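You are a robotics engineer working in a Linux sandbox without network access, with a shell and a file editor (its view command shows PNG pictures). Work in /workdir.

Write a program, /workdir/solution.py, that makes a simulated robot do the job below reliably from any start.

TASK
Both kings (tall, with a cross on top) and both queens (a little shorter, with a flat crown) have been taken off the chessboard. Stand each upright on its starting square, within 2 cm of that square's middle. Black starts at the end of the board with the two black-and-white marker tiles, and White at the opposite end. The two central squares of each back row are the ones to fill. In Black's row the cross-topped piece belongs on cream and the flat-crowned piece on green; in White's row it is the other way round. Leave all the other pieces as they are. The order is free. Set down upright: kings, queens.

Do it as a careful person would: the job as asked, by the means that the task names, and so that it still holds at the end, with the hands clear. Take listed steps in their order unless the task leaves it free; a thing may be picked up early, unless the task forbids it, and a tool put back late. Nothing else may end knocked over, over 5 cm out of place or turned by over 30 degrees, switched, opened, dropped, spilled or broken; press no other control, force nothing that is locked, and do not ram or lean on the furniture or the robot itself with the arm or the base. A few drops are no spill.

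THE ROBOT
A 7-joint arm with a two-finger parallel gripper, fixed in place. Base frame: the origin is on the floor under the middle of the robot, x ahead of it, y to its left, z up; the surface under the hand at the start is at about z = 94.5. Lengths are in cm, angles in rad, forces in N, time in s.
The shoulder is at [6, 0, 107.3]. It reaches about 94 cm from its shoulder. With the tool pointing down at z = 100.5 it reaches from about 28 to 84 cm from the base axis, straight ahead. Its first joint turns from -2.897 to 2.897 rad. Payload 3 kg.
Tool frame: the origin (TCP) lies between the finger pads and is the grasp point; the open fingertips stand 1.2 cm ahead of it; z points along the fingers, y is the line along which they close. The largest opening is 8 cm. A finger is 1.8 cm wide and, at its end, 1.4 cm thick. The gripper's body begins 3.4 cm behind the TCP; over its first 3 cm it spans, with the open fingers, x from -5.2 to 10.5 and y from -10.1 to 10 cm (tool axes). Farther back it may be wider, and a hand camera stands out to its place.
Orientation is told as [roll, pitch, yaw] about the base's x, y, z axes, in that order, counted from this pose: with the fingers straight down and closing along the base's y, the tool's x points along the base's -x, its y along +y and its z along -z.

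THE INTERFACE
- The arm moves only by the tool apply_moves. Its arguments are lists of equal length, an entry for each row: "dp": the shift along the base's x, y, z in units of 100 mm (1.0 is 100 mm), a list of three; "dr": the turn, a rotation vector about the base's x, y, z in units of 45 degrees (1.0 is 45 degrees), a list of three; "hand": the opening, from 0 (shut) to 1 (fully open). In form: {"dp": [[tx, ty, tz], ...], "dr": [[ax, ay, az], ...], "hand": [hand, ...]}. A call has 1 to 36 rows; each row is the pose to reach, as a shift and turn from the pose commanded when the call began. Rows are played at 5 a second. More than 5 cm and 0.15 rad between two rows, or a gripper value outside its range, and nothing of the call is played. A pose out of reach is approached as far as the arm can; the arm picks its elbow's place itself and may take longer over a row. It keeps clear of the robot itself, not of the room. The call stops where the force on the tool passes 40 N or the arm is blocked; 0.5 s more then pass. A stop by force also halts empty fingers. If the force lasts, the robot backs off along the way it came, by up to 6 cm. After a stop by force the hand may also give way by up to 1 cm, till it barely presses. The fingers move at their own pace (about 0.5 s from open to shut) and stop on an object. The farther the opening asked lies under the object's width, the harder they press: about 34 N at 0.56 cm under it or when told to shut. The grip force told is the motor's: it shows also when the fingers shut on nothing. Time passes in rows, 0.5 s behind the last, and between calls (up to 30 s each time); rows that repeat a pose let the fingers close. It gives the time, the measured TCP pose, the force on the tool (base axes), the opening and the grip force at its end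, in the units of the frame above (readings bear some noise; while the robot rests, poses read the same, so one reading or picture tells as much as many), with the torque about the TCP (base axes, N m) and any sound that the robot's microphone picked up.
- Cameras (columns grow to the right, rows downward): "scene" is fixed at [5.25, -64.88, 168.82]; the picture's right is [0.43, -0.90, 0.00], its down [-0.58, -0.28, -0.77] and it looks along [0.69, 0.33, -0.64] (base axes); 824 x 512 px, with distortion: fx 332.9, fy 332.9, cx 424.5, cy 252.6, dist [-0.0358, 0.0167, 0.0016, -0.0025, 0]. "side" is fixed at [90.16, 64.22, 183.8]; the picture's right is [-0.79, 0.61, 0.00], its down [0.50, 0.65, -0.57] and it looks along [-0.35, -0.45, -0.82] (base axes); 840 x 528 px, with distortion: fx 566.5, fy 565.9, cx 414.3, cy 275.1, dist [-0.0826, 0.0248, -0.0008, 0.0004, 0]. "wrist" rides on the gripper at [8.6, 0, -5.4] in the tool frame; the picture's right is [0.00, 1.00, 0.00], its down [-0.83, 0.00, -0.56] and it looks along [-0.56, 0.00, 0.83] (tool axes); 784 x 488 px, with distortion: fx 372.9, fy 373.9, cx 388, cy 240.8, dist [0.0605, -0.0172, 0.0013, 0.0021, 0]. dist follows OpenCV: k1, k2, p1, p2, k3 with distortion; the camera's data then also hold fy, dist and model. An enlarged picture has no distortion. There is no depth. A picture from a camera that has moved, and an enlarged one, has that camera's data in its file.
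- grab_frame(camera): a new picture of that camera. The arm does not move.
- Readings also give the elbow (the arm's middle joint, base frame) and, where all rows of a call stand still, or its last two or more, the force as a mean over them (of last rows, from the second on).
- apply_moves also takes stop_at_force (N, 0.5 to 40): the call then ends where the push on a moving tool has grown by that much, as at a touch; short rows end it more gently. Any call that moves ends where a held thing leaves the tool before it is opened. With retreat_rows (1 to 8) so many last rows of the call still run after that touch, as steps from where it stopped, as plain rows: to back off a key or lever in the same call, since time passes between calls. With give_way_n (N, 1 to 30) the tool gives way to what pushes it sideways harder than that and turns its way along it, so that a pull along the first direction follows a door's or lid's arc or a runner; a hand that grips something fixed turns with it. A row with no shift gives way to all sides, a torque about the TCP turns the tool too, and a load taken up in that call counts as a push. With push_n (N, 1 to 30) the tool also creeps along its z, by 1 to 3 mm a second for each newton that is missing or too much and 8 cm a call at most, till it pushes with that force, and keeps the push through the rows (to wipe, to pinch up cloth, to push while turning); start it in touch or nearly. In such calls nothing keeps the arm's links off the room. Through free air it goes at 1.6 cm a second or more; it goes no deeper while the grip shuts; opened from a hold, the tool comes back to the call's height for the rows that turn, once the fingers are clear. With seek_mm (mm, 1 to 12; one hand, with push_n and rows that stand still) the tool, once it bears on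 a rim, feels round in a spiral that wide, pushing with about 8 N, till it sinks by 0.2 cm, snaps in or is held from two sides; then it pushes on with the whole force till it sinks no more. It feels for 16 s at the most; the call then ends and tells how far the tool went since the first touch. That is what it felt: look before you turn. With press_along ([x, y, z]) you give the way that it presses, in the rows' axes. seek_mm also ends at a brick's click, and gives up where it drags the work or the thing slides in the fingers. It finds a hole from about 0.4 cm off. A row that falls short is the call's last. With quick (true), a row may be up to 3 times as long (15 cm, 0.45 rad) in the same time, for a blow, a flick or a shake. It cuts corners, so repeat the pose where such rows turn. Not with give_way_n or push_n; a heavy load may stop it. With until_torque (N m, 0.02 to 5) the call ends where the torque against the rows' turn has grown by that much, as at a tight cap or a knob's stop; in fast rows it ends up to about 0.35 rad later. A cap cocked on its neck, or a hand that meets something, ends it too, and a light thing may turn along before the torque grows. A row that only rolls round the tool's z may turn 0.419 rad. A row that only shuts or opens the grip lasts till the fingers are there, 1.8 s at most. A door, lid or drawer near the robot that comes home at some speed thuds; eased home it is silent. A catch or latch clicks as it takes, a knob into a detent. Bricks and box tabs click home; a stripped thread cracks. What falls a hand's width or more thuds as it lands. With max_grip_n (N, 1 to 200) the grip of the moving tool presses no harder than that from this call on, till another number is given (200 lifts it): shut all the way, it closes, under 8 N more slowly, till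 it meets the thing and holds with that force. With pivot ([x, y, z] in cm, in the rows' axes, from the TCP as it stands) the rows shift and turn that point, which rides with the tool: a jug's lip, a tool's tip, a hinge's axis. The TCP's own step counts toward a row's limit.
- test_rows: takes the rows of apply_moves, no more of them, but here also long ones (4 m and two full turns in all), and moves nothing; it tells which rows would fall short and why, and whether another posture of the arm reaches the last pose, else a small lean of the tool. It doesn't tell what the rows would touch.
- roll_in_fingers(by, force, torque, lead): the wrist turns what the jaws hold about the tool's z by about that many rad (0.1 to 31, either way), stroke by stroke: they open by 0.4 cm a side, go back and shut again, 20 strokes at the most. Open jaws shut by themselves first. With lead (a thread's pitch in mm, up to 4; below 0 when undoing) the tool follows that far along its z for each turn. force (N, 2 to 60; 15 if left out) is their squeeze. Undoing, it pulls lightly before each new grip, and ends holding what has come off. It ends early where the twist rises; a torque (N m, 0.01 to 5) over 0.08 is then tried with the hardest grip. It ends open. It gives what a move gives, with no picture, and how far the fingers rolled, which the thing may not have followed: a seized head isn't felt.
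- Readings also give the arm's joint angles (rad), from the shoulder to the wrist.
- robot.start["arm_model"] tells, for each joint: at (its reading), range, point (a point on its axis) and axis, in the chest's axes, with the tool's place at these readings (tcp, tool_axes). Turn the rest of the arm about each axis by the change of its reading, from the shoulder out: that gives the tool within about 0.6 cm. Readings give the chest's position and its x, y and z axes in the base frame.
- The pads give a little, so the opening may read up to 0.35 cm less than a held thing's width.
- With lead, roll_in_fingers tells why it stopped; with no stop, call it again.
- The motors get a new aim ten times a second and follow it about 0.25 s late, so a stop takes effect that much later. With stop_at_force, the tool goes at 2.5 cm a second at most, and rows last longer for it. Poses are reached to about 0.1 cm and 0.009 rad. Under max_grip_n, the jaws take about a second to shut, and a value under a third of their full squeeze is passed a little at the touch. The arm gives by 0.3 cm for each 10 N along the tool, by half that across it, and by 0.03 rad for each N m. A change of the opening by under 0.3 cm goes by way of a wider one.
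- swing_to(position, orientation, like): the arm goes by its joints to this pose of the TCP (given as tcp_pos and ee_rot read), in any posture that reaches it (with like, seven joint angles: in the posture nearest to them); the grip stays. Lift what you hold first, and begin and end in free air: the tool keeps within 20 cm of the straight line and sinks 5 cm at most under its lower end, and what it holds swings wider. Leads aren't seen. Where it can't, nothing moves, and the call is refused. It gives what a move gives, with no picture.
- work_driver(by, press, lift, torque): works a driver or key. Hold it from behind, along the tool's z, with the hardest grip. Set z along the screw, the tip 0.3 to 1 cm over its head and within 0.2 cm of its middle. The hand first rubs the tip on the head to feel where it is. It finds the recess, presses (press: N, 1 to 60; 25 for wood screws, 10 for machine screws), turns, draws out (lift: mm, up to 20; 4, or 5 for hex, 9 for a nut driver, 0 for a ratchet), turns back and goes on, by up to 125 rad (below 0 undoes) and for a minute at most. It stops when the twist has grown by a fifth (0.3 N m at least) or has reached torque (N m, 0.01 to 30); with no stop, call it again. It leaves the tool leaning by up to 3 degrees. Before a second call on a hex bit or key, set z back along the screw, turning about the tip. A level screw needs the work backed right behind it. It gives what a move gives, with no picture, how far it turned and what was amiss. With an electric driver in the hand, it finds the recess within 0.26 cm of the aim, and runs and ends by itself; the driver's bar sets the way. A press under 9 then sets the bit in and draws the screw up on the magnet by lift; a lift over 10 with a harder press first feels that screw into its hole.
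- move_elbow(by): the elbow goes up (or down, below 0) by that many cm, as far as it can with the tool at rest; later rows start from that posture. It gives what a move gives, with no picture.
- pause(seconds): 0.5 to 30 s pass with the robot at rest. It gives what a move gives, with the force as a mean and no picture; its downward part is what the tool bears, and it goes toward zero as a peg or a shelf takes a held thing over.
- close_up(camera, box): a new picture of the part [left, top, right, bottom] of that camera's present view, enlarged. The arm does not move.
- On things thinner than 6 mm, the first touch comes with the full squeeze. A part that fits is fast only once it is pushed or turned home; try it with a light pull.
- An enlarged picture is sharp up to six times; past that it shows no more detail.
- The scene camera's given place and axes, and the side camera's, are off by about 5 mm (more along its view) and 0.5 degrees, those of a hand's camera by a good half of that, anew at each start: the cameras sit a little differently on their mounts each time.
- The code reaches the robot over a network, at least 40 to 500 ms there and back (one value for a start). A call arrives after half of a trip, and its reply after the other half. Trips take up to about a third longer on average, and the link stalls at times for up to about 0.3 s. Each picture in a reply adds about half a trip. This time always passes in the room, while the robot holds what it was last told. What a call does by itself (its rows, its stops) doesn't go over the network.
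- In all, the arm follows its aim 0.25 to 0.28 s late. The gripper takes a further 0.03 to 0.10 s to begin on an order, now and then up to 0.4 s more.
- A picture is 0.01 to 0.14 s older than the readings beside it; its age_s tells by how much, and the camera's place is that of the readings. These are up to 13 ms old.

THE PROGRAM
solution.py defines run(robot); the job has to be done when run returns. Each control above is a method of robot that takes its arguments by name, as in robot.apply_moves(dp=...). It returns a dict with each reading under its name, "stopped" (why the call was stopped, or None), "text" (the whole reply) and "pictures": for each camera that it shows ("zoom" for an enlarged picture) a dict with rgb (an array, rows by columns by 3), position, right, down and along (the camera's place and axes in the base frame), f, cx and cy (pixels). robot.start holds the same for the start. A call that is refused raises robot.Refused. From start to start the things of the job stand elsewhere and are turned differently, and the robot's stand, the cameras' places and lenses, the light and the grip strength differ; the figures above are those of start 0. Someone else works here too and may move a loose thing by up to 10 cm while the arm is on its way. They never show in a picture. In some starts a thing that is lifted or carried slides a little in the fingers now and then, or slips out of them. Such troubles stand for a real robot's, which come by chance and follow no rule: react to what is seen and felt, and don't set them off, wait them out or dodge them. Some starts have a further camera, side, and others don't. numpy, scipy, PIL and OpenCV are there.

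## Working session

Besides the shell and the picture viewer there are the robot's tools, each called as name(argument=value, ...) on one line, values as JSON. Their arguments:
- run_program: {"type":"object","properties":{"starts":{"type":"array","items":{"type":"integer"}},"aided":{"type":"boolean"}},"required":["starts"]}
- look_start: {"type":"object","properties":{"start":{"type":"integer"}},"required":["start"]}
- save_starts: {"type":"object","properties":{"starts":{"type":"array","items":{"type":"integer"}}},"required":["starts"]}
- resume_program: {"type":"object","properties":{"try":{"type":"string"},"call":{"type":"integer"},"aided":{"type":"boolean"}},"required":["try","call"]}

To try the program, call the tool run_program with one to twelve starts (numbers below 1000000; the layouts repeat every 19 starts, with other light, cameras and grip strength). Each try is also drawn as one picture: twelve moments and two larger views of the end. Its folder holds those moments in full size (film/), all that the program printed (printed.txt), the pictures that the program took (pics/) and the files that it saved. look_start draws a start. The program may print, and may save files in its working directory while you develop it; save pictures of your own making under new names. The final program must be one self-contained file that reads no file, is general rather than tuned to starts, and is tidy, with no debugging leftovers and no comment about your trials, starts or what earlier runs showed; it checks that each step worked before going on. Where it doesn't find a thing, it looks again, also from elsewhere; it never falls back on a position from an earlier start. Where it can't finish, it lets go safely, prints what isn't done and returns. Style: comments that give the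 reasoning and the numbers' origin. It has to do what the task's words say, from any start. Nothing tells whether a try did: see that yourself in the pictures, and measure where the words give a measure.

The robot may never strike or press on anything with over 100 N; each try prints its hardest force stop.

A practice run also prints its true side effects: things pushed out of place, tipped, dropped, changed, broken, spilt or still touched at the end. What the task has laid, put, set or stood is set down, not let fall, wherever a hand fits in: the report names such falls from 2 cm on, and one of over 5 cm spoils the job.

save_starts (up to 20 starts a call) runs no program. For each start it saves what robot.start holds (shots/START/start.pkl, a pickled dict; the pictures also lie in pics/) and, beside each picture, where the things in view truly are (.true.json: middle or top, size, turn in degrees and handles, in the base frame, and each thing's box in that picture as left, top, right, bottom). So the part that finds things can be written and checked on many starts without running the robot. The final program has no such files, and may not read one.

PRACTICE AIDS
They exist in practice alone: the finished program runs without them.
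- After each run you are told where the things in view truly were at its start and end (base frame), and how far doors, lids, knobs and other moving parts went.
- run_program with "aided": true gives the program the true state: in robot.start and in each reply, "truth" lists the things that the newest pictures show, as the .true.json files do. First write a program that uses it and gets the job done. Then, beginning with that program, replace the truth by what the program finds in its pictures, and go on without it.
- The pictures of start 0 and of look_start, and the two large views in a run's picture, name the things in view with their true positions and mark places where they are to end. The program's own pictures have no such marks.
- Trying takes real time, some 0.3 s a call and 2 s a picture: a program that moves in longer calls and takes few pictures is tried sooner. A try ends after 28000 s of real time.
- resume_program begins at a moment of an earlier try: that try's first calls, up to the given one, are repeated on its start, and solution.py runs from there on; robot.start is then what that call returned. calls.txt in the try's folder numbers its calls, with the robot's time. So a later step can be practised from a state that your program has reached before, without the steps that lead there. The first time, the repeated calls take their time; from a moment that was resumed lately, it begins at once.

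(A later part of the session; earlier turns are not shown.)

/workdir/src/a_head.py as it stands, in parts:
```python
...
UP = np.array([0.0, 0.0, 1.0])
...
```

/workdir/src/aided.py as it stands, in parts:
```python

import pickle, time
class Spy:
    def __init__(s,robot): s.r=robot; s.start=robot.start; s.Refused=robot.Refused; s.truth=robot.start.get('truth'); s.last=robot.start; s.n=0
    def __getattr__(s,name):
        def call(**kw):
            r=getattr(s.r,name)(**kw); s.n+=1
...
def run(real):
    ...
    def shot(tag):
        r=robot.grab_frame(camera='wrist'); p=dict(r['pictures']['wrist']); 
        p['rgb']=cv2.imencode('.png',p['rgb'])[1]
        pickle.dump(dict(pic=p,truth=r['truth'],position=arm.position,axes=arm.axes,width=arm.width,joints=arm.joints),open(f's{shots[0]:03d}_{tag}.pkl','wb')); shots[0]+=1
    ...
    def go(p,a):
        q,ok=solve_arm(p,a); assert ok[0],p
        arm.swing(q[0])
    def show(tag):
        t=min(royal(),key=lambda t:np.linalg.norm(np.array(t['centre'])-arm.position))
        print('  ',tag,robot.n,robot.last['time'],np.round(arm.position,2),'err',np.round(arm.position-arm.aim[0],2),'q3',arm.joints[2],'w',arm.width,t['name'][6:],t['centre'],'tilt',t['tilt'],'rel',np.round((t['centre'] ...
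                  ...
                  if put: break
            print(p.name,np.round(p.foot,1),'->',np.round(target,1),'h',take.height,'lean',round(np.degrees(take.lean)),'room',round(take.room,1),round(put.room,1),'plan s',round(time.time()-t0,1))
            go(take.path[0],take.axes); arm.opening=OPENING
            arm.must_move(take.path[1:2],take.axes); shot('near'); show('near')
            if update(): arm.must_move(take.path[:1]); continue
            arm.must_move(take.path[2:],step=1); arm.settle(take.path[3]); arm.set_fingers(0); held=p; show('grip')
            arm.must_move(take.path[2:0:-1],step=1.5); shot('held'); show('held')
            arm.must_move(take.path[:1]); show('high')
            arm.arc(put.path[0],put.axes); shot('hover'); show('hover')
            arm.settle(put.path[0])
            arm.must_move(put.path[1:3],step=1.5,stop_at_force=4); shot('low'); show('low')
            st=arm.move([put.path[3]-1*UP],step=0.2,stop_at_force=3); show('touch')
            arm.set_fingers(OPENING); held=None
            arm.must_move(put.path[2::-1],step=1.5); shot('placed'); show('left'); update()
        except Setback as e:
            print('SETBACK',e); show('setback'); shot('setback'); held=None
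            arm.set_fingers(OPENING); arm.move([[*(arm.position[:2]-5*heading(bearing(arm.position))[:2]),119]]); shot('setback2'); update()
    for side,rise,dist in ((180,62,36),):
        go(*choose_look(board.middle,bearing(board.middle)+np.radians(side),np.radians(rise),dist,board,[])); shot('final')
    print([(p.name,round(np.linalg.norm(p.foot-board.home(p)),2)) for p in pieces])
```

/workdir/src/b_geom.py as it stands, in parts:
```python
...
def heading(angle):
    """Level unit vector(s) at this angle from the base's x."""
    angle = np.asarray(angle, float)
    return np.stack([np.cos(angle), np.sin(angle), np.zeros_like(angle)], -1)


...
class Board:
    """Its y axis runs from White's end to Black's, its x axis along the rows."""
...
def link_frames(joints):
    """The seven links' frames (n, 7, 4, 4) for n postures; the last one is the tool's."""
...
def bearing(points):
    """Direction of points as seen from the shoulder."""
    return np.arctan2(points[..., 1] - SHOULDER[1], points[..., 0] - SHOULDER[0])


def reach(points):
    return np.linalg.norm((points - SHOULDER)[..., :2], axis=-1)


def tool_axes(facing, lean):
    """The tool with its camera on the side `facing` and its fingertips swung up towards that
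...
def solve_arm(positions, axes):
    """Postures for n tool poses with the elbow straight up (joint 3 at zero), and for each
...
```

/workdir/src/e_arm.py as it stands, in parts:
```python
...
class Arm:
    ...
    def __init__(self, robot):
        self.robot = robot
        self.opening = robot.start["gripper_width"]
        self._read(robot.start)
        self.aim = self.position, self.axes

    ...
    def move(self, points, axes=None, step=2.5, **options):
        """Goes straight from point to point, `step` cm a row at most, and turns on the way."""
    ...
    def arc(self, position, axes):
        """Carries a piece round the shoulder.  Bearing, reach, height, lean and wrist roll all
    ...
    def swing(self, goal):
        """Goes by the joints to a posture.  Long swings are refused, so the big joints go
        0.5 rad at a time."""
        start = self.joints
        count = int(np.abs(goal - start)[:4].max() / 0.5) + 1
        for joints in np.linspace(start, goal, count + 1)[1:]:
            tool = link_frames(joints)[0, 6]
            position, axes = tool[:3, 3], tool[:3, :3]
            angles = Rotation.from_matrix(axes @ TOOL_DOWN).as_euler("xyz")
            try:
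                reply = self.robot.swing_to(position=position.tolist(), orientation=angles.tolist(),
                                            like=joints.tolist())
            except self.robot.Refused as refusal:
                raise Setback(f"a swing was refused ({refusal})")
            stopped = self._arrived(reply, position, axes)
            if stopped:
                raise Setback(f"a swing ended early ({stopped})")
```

```bash
cd /workdir && cat runs/008_start2/printed.txt | cut -c1-260 | tail -32; cat sheet.py
```

```text
   near 58 84.8 [ 58.96 -21.73 107.24] err [-0.04  0.07  0.04] q3 -0.082 w 4.02 king [59.0, -21.8, 99.3] tilt 0 rel [-0.  -0.1  7.9]
   grip 60 88.4 [ 58.98 -21.75 101.73] err [-0.02  0.05  0.03] q3 -0.082 w 1.69 king [59.0, -21.8, 99.4] tilt 0 rel [-0.  -0.1  2.3]
   held 62 90.0 [ 59.03 -21.68 107.21] err [0.03 0.12 0.01] q3 -0.084 w 1.69 king [59.0, -21.7, 104.9] tilt 0 rel [ 0.  -0.   2.3]
   high 63 91.6 [ 59.06 -21.65 116.19] err [ 0.06  0.15 -0.11] q3 -0.086 w 1.69 king [59.1, -21.7, 113.8] tilt 0 rel [-0.  -0.1  2.4]
   hover 65 96.1 [ 49.83  15.39 116.24] err [ 0.02  0.11 -0.06] q3 0.368 w 1.69 king [49.9, 15.4, 113.9] tilt 0 rel [-0.1  0.   2.3]
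   low 68 101.5 [ 49.69  15.15 106.83] err [-0.12 -0.13  0.03] q3 0.386 w 1.69 king [49.7, 15.1, 104.5] tilt 0 rel [-0.  -0.   2.3]
     ! 69 apply_moves 104.4 [49.79, 15.23, 105.33] w 1.69 ["stopped in row 10: the force on the tool changed by as much as was asked; the commanded pose now lies on the row's line, as far along as the tool got"]
   touch 69 104.4 [ 49.79  15.23 105.33] err [0. 0. 0.] q3 0.389 w 1.69 king [49.8, 15.2, 103.0] tilt 0 rel [-0.  -0.   2.3]
   left 72 108.0 [ 49.73  15.21 116.28] err [-0.08 -0.07 -0.02] q3 0.353 w 3.98 king [49.8, 15.2, 102.9] tilt 0 rel [-0.1  0.  13.4]
   MOVED white king [ 59.  -21.8  94.5] {'name': 'chess king', 'centre': [49.8, 15.2, 102.9], 'size': [3.2, 3.2, 9.7], 'yaw': -99.0, 'tilt': 0, 'foot_top_z': [98.1, 107.8]}
black queen [92.5  4.5 94.5] -> [45.4 42.7 98.1] h 7.95 lean 25 room 4.8 1.5 plan s 6.7
   near 79 120.5 [ 91.11   4.38 107.96] err [-0.04 -0.05  0.01] q3 0.019 w 3.98 queen [92.5, 4.5, 98.8] tilt 0 rel [-2.6 -0.1  8.9]
   grip 81 124.2 [ 92.49   4.44 102.47] err [-0.01 -0.06  0.02] q3 0.024 w 2.1 queen [92.5, 4.5, 98.8] tilt 1 rel [-1.5 -0.1  3.3]
   held 83 125.9 [ 91.18   4.43 107.97] err [0.03 0.   0.02] q3 0.033 w 2.1 queen [91.2, 4.5, 104.3] tilt 1 rel [-1.5 -0.1  3.3]
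   high 84 127.6 [ 89.22   4.43 117.11] err [0.1  0.11 0.06] q3 0.047 w 2.1 queen [89.2, 4.5, 113.5] tilt 1 rel [-1.5 -0.1  3.3]
   hover 86 134.0 [ 45.4   42.69 117.05] err [ 0.01 -0.03  0.  ] q3 0.3 w 2.1 queen [45.4, 42.7, 113.4] tilt 1 rel [-1.5 -0.   3.3]
   low 88 138.6 [ 45.39  42.77 107.55] err [0.   0.05 0.  ] q3 0.312 w 2.1 queen [45.4, 42.8, 103.9] tilt 1 rel [-1.5 -0.   3.3]
     ! 89 apply_moves 141.3 [45.39, 42.78, 106.07] w 2.09 ["stopped in row 9: the force on the tool changed by as much as was asked; the commanded pose now lies on the row's line, as far along as the tool got"]
   touch 89 141.3 [ 45.39  42.78 106.07] err [0. 0. 0.] q3 0.314 w 2.09 queen [45.4, 42.8, 102.4] tilt 1 rel [-1.5 -0.   3.3]
   left 92 145.0 [ 45.42  42.59 117.09] err [ 0.03 -0.13  0.04] q3 0.297 w 4.06 queen [45.3, 42.8, 102.4] tilt 0 rel [-6.2 -0.2 13.3]
   MOVED black queen [92.5  4.5 94.5] {'name': 'chess queen', 'centre': [45.3, 42.8, 102.4], 'size': [3.2, 3.2, 8.6], 'yaw': -15.0, 'tilt': 0, 'foot_top_z': [98.1, 106.7]}
black king [99.6  3.6 94.5] -> [72.   2.5 94.5] h 7.2 lean 60 room 2.0 4.4 plan s 9.2
   near 99 160.2 [ 96.84   3.42 107.24] err [ 0.01 -0.07  0.04] q3 0.058 w 4.06 king [99.6, 3.6, 99.3] tilt 0 rel [-5.5 -0.   6.4]
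   grip 101 163.8 [ 99.6    3.64 101.72] err [0.   0.04 0.02] q3 0.075 w 1.68 king [99.6, 3.6, 99.4] tilt 0 rel [-2.   0.1  1.2]
   held 103 165.8 [ 96.82   3.51 107.28] err [-0.01  0.02  0.08] q3 0.019 w 1.68 king [96.8, 3.5, 105.0] tilt 1 rel [-2.   0.   1.1]
   high 104 167.6 [ 92.75   3.38 116.19] err [ 0.07  0.05 -0.11] q3 0.042 w 1.68 king [92.7, 3.4, 113.8] tilt 1 rel [-2.1 -0.   1.2]
     ! 105 apply_moves 173.3 [86.05, 1.41, 116.23] w 1.68 ['out of reach, approached as far as the arm can: row 24 (row 24: the arm is stretched; short by 0.1 cm and 0.052 rad)']
SETBACK carrying ended early (it fell short)
   setback 105 173.3 [ 86.05   1.41 116.23] err [0. 0. 0.] q3 -1.023 w 1.68 king [86.0, 1.4, 113.9] tilt 1 rel [-2.   0.   1.2]
     ! 107 apply_moves 174.9 [86.07, 1.42, 116.24] w 3.99 ['heard: thud']
   MOVED black king [99.6  3.6 94.5] {'name': 'chess king', 'centre': [77.7, 1.1, 95.7], 'size': [3.2, 3.2, 9.7], 'yaw': 68.0, 'tilt': 95, 'foot_top_z': [93.3, 98.1]}
[('black king', np.float64(50.66)), ('black queen', np.float64(0.12)), ('white king', np.float64(0.08)), ('white queen', np.float64(0.09))]
import sys,cv2,numpy as np
def sheet(files,out,cols,w=None):
    ims=[cv2.imread(f) for f in files]
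    H=max(i.shape[0] for i in ims);W=max(i.shape[1] for i in ims)
    rows=(len(ims)+cols-1)//cols
    S=np.zeros((rows*H,cols*W,3),np.uint8)
    for k,(i,f) in enumerate(zip(ims,files)):
        r,c=divmod(k,cols);S[r*H:r*H+i.shape[0],c*W:c*W+i.shape[1]]=i
        cv2.putText(S,f[-34:],(c*W+5,r*H+20),0,0.6,(0,255,255),2)
    if w: S=cv2.resize(S,(w,int(S.shape[0]*w/S.shape[1])),interpolation=cv2.INTER_AREA)
    cv2.imwrite(out,S)
if __name__=='__main__':
    sheet(sys.argv[3:],sys.argv[1],int(sys.argv[2]))
```

```bash
cd /workdir && cat > dump.py <<'EOF'
import sys,pickle,cv2,glob,numpy as np,os
def load(f):
    d=pickle.load(open(f,'rb')); p=d['pic']
    if p['rgb'].ndim<3: p['rgb']=cv2.imdecode(p['rgb'],cv2.IMREAD_COLOR)
    return d
def grid(ims,cols,out,w=None,labels=None):
    H=max(i.shape[0] for i in ims);W=max(i.shape[1] for i in ims)
    rows=(len(ims)+cols-1)//cols
    S=np.zeros((rows*H,cols*W,3),np.uint8)
    for k,i in enumerate(ims):
        r,c=divmod(k,cols);S[r*H:r*H+i.shape[0],c*W:c*W+i.shape[1]]=i if i.ndim==3 else i[...,None]
        if labels: cv2.putText(S,labels[k],(c*W+5,r*H+20),0,0.6,(255,255,0),2)
    if w: S=cv2.resize(S,(w,int(S.shape[0]*w/S.shape[1])),interpolation=cv2.INTER_AREA)
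    cv2.imwrite(out,S[...,::-1])
if __name__=='__main__':
    fs=sys.argv[3:]
    grid([load(f)['pic']['rgb'] for f in fs],int(sys.argv[2]),sys.argv[1],w=1800,labels=[f[5:-4] for f in fs])
EOF
python3 dump.py v/a.png 3 runs/008_start7/s00[0-8]*.pkl; python3 dump.py v/b.png 3 runs/008_start7/s01[1-3]*.pkl runs/008_start7/s02[0-6]*.pkl
```

```text
(no output)
```

View /workdir/v/a.png

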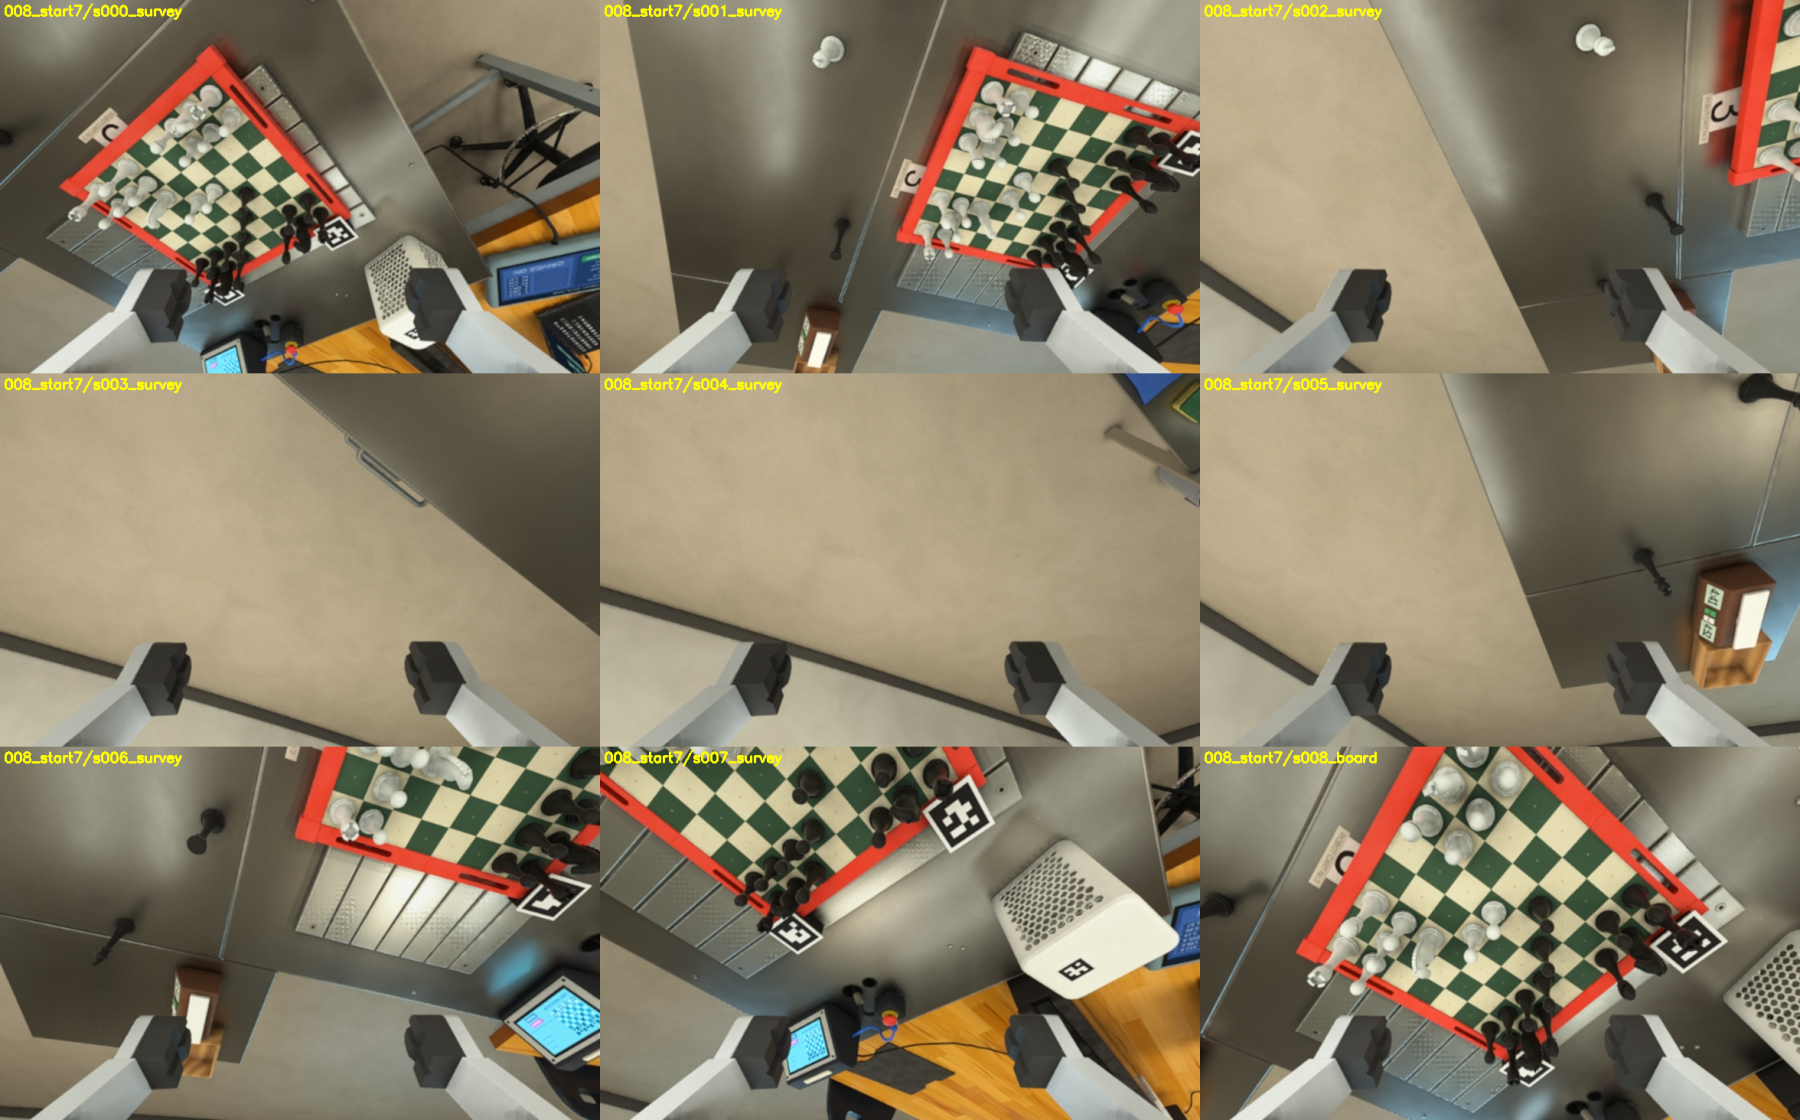

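View /workdir/v/b.png

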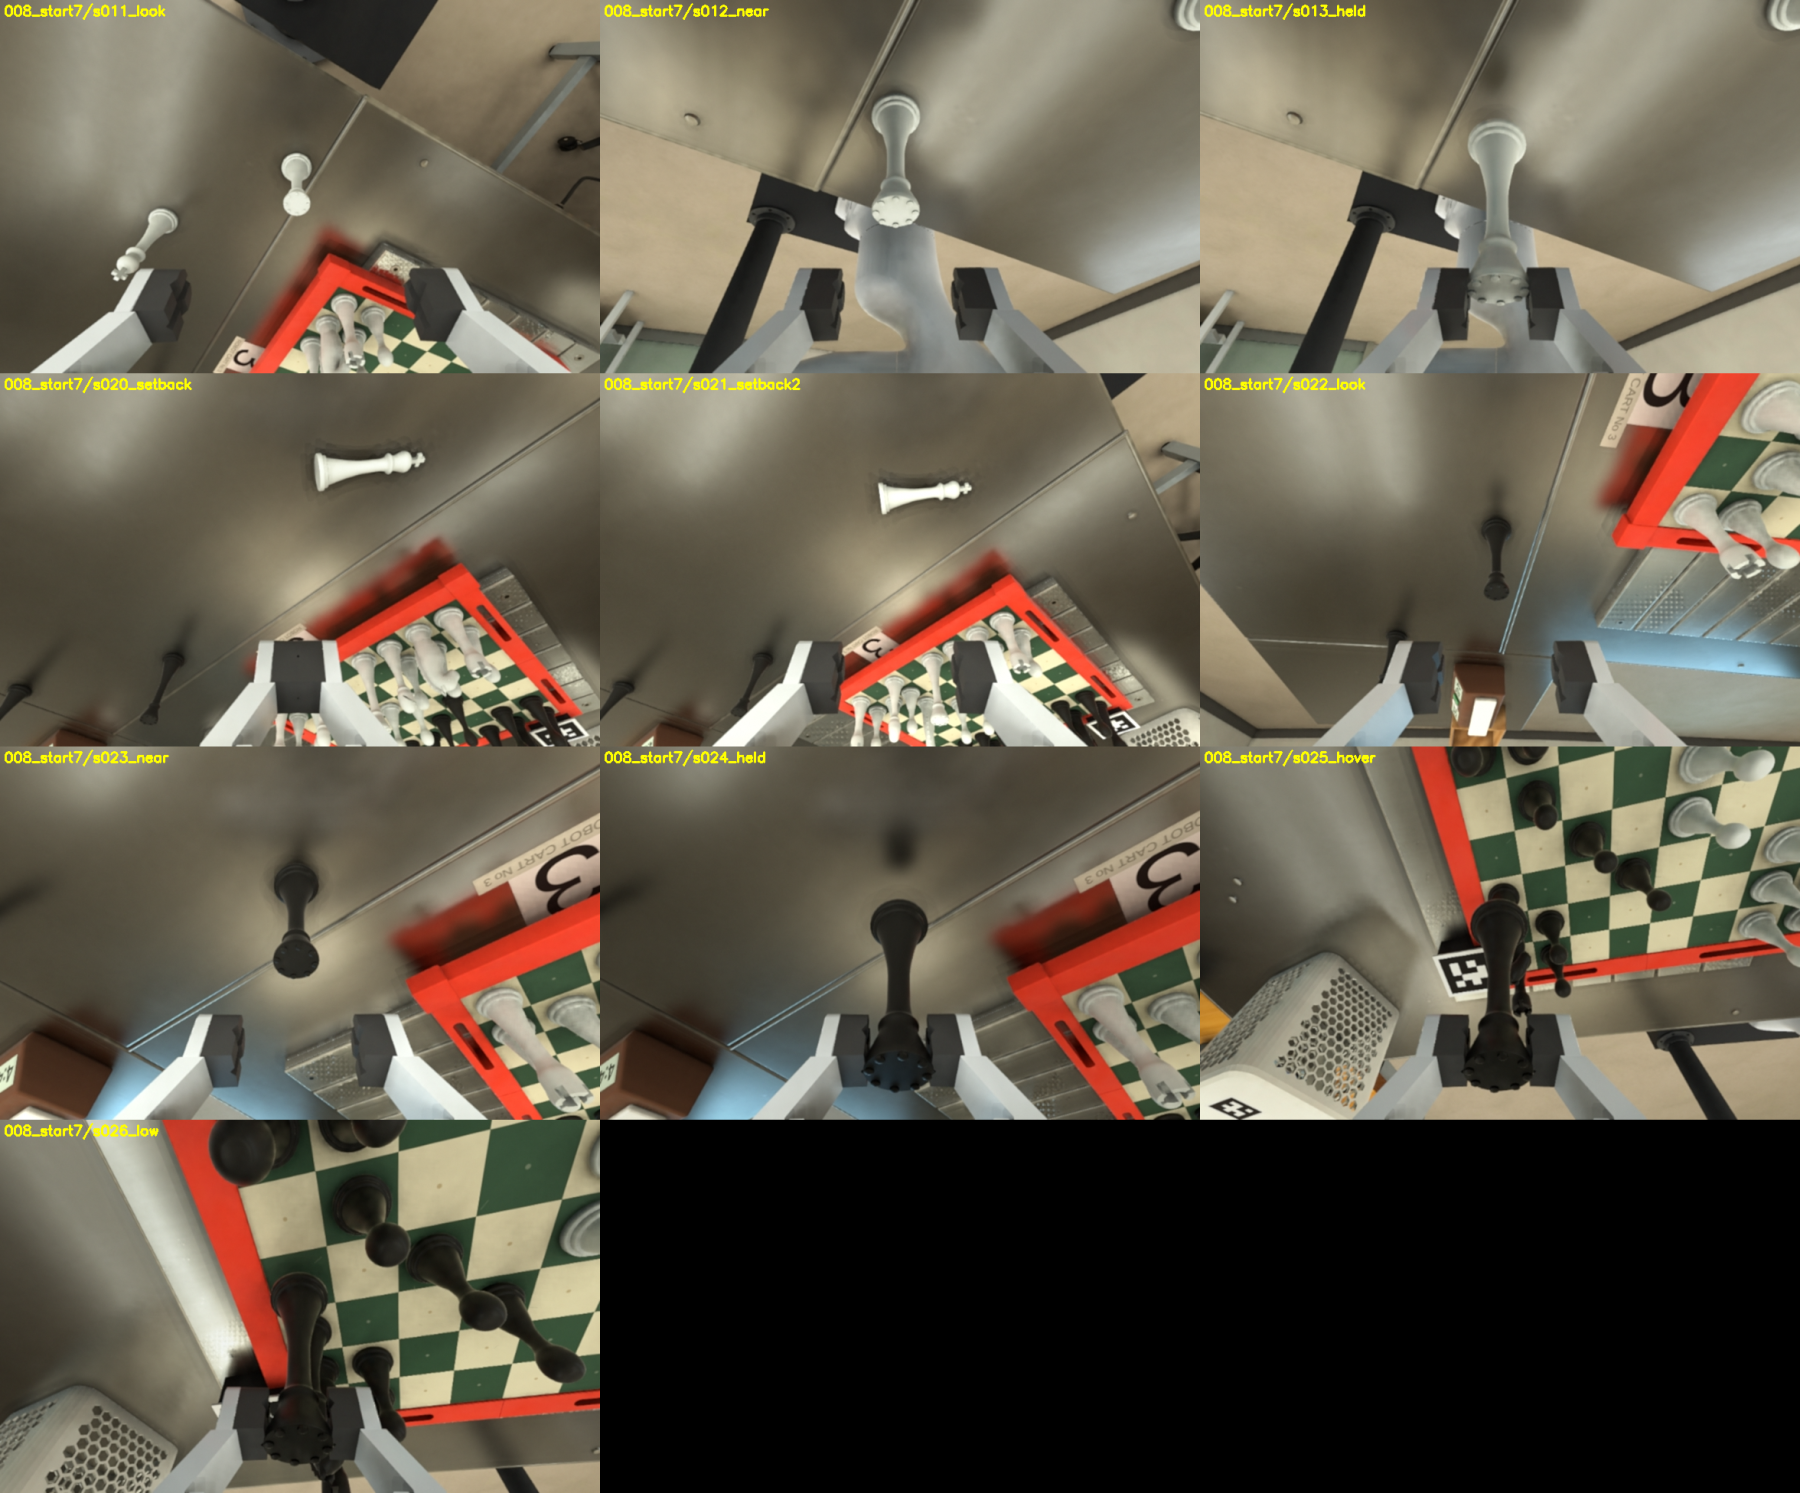

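```bash
cd /workdir && python3 - <<'EOF'
import re
s=open('src/e_arm.py').read()
s=s.replace('self.opening = robot.start["gripper_width"]','self.opening = min(robot.start["gripper_width"], 8.0)')
open('src/e_arm.py','w').write(s)
EOF
cat src/a_head.py src/b_geom.py src/d_plan.py src/e_arm.py > lib.py
cat > t_sag.py <<'EOF'
from lib import *
import json,glob
def truth(n):
    T={}
    for f in glob.glob(f'shots/{n}/pics/*.true.json'):
        d=json.load(open(f)); 
        d=d if isinstance(d,list) else d.get('things',d)
        for t in d: T[t['name'],tuple(t.get('centre',t.get('top',[])))]=t
    return list(T.values())
if __name__=='__main__':
  for n in (0,1,2,7,13,15):
    T=truth(n)
    sq={t['name'][7:]:np.array(t['top']) for t in T if t['name'].startswith('square')}
    mid=np.mean(list(sq.values()),0);d=sq['d8']+sq['e8']-sq['d1']-sq['e1']
    board=Board(mid,np.arctan2(d[1],d[0])-np.pi/2)
    P=[t for t in T if t['name'] in('chess king','chess queen')]
    for t in P:
        f=np.array([*t['centre'][:2],94.5])
        for tgt in (sq['d1'],sq['e8']):
            lean=np.radians(np.clip((max(reach(f),reach(tgt))-74)*3,0,55))
            a=np.array([f-8*np.sin(lean)*heading(bearing(f)),tgt]);a[:,2]=116.3
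            q,ok=solve_arm(a,tool_axes(bearing(a),lean))
            if not ok.all(): print('nok');continue
            fr=link_frames(np.linspace(q[0],q[1],21))[:,6]
            print(n,np.round(reach(a)),round(np.degrees(lean)),'dq',np.round(np.abs(q[1]-q[0])[:4].max(),2),'z',np.round(fr[:,2,3].min()-116.3,1),np.round(fr[:,2,3].max()-116.3,1),end=' | ')
        print()
EOF
python3 t_sag.py; sed -n 1,30p runs/008_start7/calls.txt | cut -c1-150
```

```text
0 [59. 60.] 0 dq 0.4 z 0.0 0.0 | 0 [57. 78.] 12 dq 1.14 z 0.0 2.2 | 
0 [78. 60.] 19 dq 0.86 z 0.0 1.4 | 0 [78. 78.] 19 dq 0.82 z 0.0 0.0 | 
0 [38. 60.] 0 dq 0.7 z 0.0 1.9 | 0 [36. 78.] 12 dq 1.73 z 0.0 8.4 | 
0 [48. 60.] 0 dq 0.43 z 0.0 0.5 | 0 [46. 78.] 12 dq 1.48 z 0.0 4.7 | 
1 [84. 53.] 49 dq 1.25 z 0.0 3.4 | 1 [84. 72.] 49 dq 0.9 z -0.0 0.4 | 
1 [73. 53.] 0 dq 1.17 z 0.0 2.4 | 1 [73. 72.] 0 dq 0.83 z 0.0 0.0 | 
1 [62. 53.] 0 dq 0.47 z 0.0 0.4 | 1 [62. 72.] 0 dq 0.79 z 0.0 0.6 | 
1 [28. 53.] 0 dq 0.81 z 0.0 2.6 | 1 [28. 72.] 0 dq 1.7 z 0.0 9.4 | 
nok
2 [87. 61.] 55 dq 1.15 z 0.0 2.0 | 
2 [82. 43.] 38 dq 1.41 z -0.0 6.2 | 2 [82. 61.] 38 dq 0.89 z -0.0 1.5 | 
2 [57. 43.] 0 dq 0.75 z 0.0 0.8 | 2 [57. 61.] 0 dq 1.17 z 0.0 0.1 | 
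2 [58. 43.] 0 dq 0.65 z 0.0 0.9 | 2 [58. 61.] 0 dq 1.06 z 0.0 0.0 | 
7 [85. 52.] 51 dq 1.29 z 0.0 3.7 | 7 [85. 72.] 51 dq 0.85 z 0.0 0.5 | 
7 [69. 52.] 0 dq 0.77 z 0.0 1.3 | 7 [69. 72.] 0 dq 0.68 z 0.0 0.1 | 
7 [35. 52.] 0 dq 0.51 z 0.0 1.0 | 7 [35. 72.] 0 dq 1.46 z 0.0 6.0 | 
7 [25. 52.] 0 dq 0.87 z -0.0 2.9 | 7 [25. 72.] 0 dq 1.66 z -0.0 9.9 | 
13 [86. 71.] 55 dq 0.71 z -0.0 0.6 | 13 [86. 87.] 55 dq 0.71 z -0.0 0.0 | 
13 [48. 71.] 0 dq 1.03 z -0.0 2.3 | 13 [43. 87.] 40 dq 1.82 z -0.0 8.4 | 
13 [69. 71.] 0 dq 0.33 z -0.0 0.0 | 13 [64. 87.] 40 dq 1.24 z -0.0 2.2 | 
13 [46. 71.] 0 dq 1.11 z -0.0 2.8 | 13 [40. 87.] 40 dq 1.89 z -0.0 9.9 | 
15 [69. 79.] 15 dq 0.8 z -0.0 0.6 | 15 [71. 70.] 0 dq 1.15 z 0.0 0.0 | 
15 [65. 79.] 15 dq 0.88 z -0.0 1.1 | 15 [67. 70.] 0 dq 0.76 z 0.0 0.0 | 
15 [68. 79.] 15 dq 0.72 z -0.0 0.7 | 15 [70. 70.] 0 dq 0.83 z 0.0 0.0 | 
15 [83. 79.] 43 dq 0.22 z 0.0 0.1 | 15 [83. 70.] 43 dq 0.63 z 0.0 0.6 | 
1 1.0 s apply_moves
2 2.6 s swing_to
3 2.7 s grab_frame
4 4.0 s swing_to
5 5.3 s swing_to
6 5.4 s grab_frame
7 6.7 s swing_to
8 8.0 s swing_to
9 8.0 s grab_frame
10 9.5 s swing_to
11 10.7 s swing_to
12 10.8 s grab_frame
13 12.2 s swing_to
14 13.7 s swing_to
15 13.7 s grab_frame
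16 15.2 s swing_to
17 17.2 s swing_to
18 17.2 s grab_frame
19 18.5 s swing_to
20 19.8 s swing_to
21 19.9 s grab_frame
22 21.9 s swing_to
23 23.2 s swing_to
24 23.2 s grab_frame
25 25.4 s swing_to
26 26.6 s swing_to
27 26.7 s grab_frame
28 29.5 s swing_to
29 29.6 s grab_frame
30 33.5 s swing_to
```

```bash
cd /workdir && python3 - <<'EOF'
s=open('src/e_arm.py').read()
s=s.replace('count = int(np.abs(goal - start)[:4].max() / 0.5) + 1','count = int(np.abs(goal - start)[:4].max() / 0.9) + 1')
open('src/e_arm.py','w').write(s)
s=open('src/aided.py').read()
s=s.replace("import pickle, time\n","import pickle, time\n_log=open('log.txt','w')\ndef print(*a): _log.write(' '.join(map(str,a))+'\\n'); _log.flush()\n")
s=s.replace("arm.arc(put.path[0],put.axes)","go(put.path[0],put.axes)")
s=s.replace("print('SETBACK',e); show('setback'); shot('setback'); held=None\n","print('SETBACK',e); shot('setback'); show('setback'); held=None\n            if 0.6<arm.width<3.3: arm.move([arm.position-16*UP],step=0.5,stop_at_force=3)\n")
open('src/aided.py','w').write(s)
EOF
cat src/a_head.py src/b_geom.py src/d_plan.py src/e_arm.py src/aided.py > solution.py
```

```text
(no output)
```

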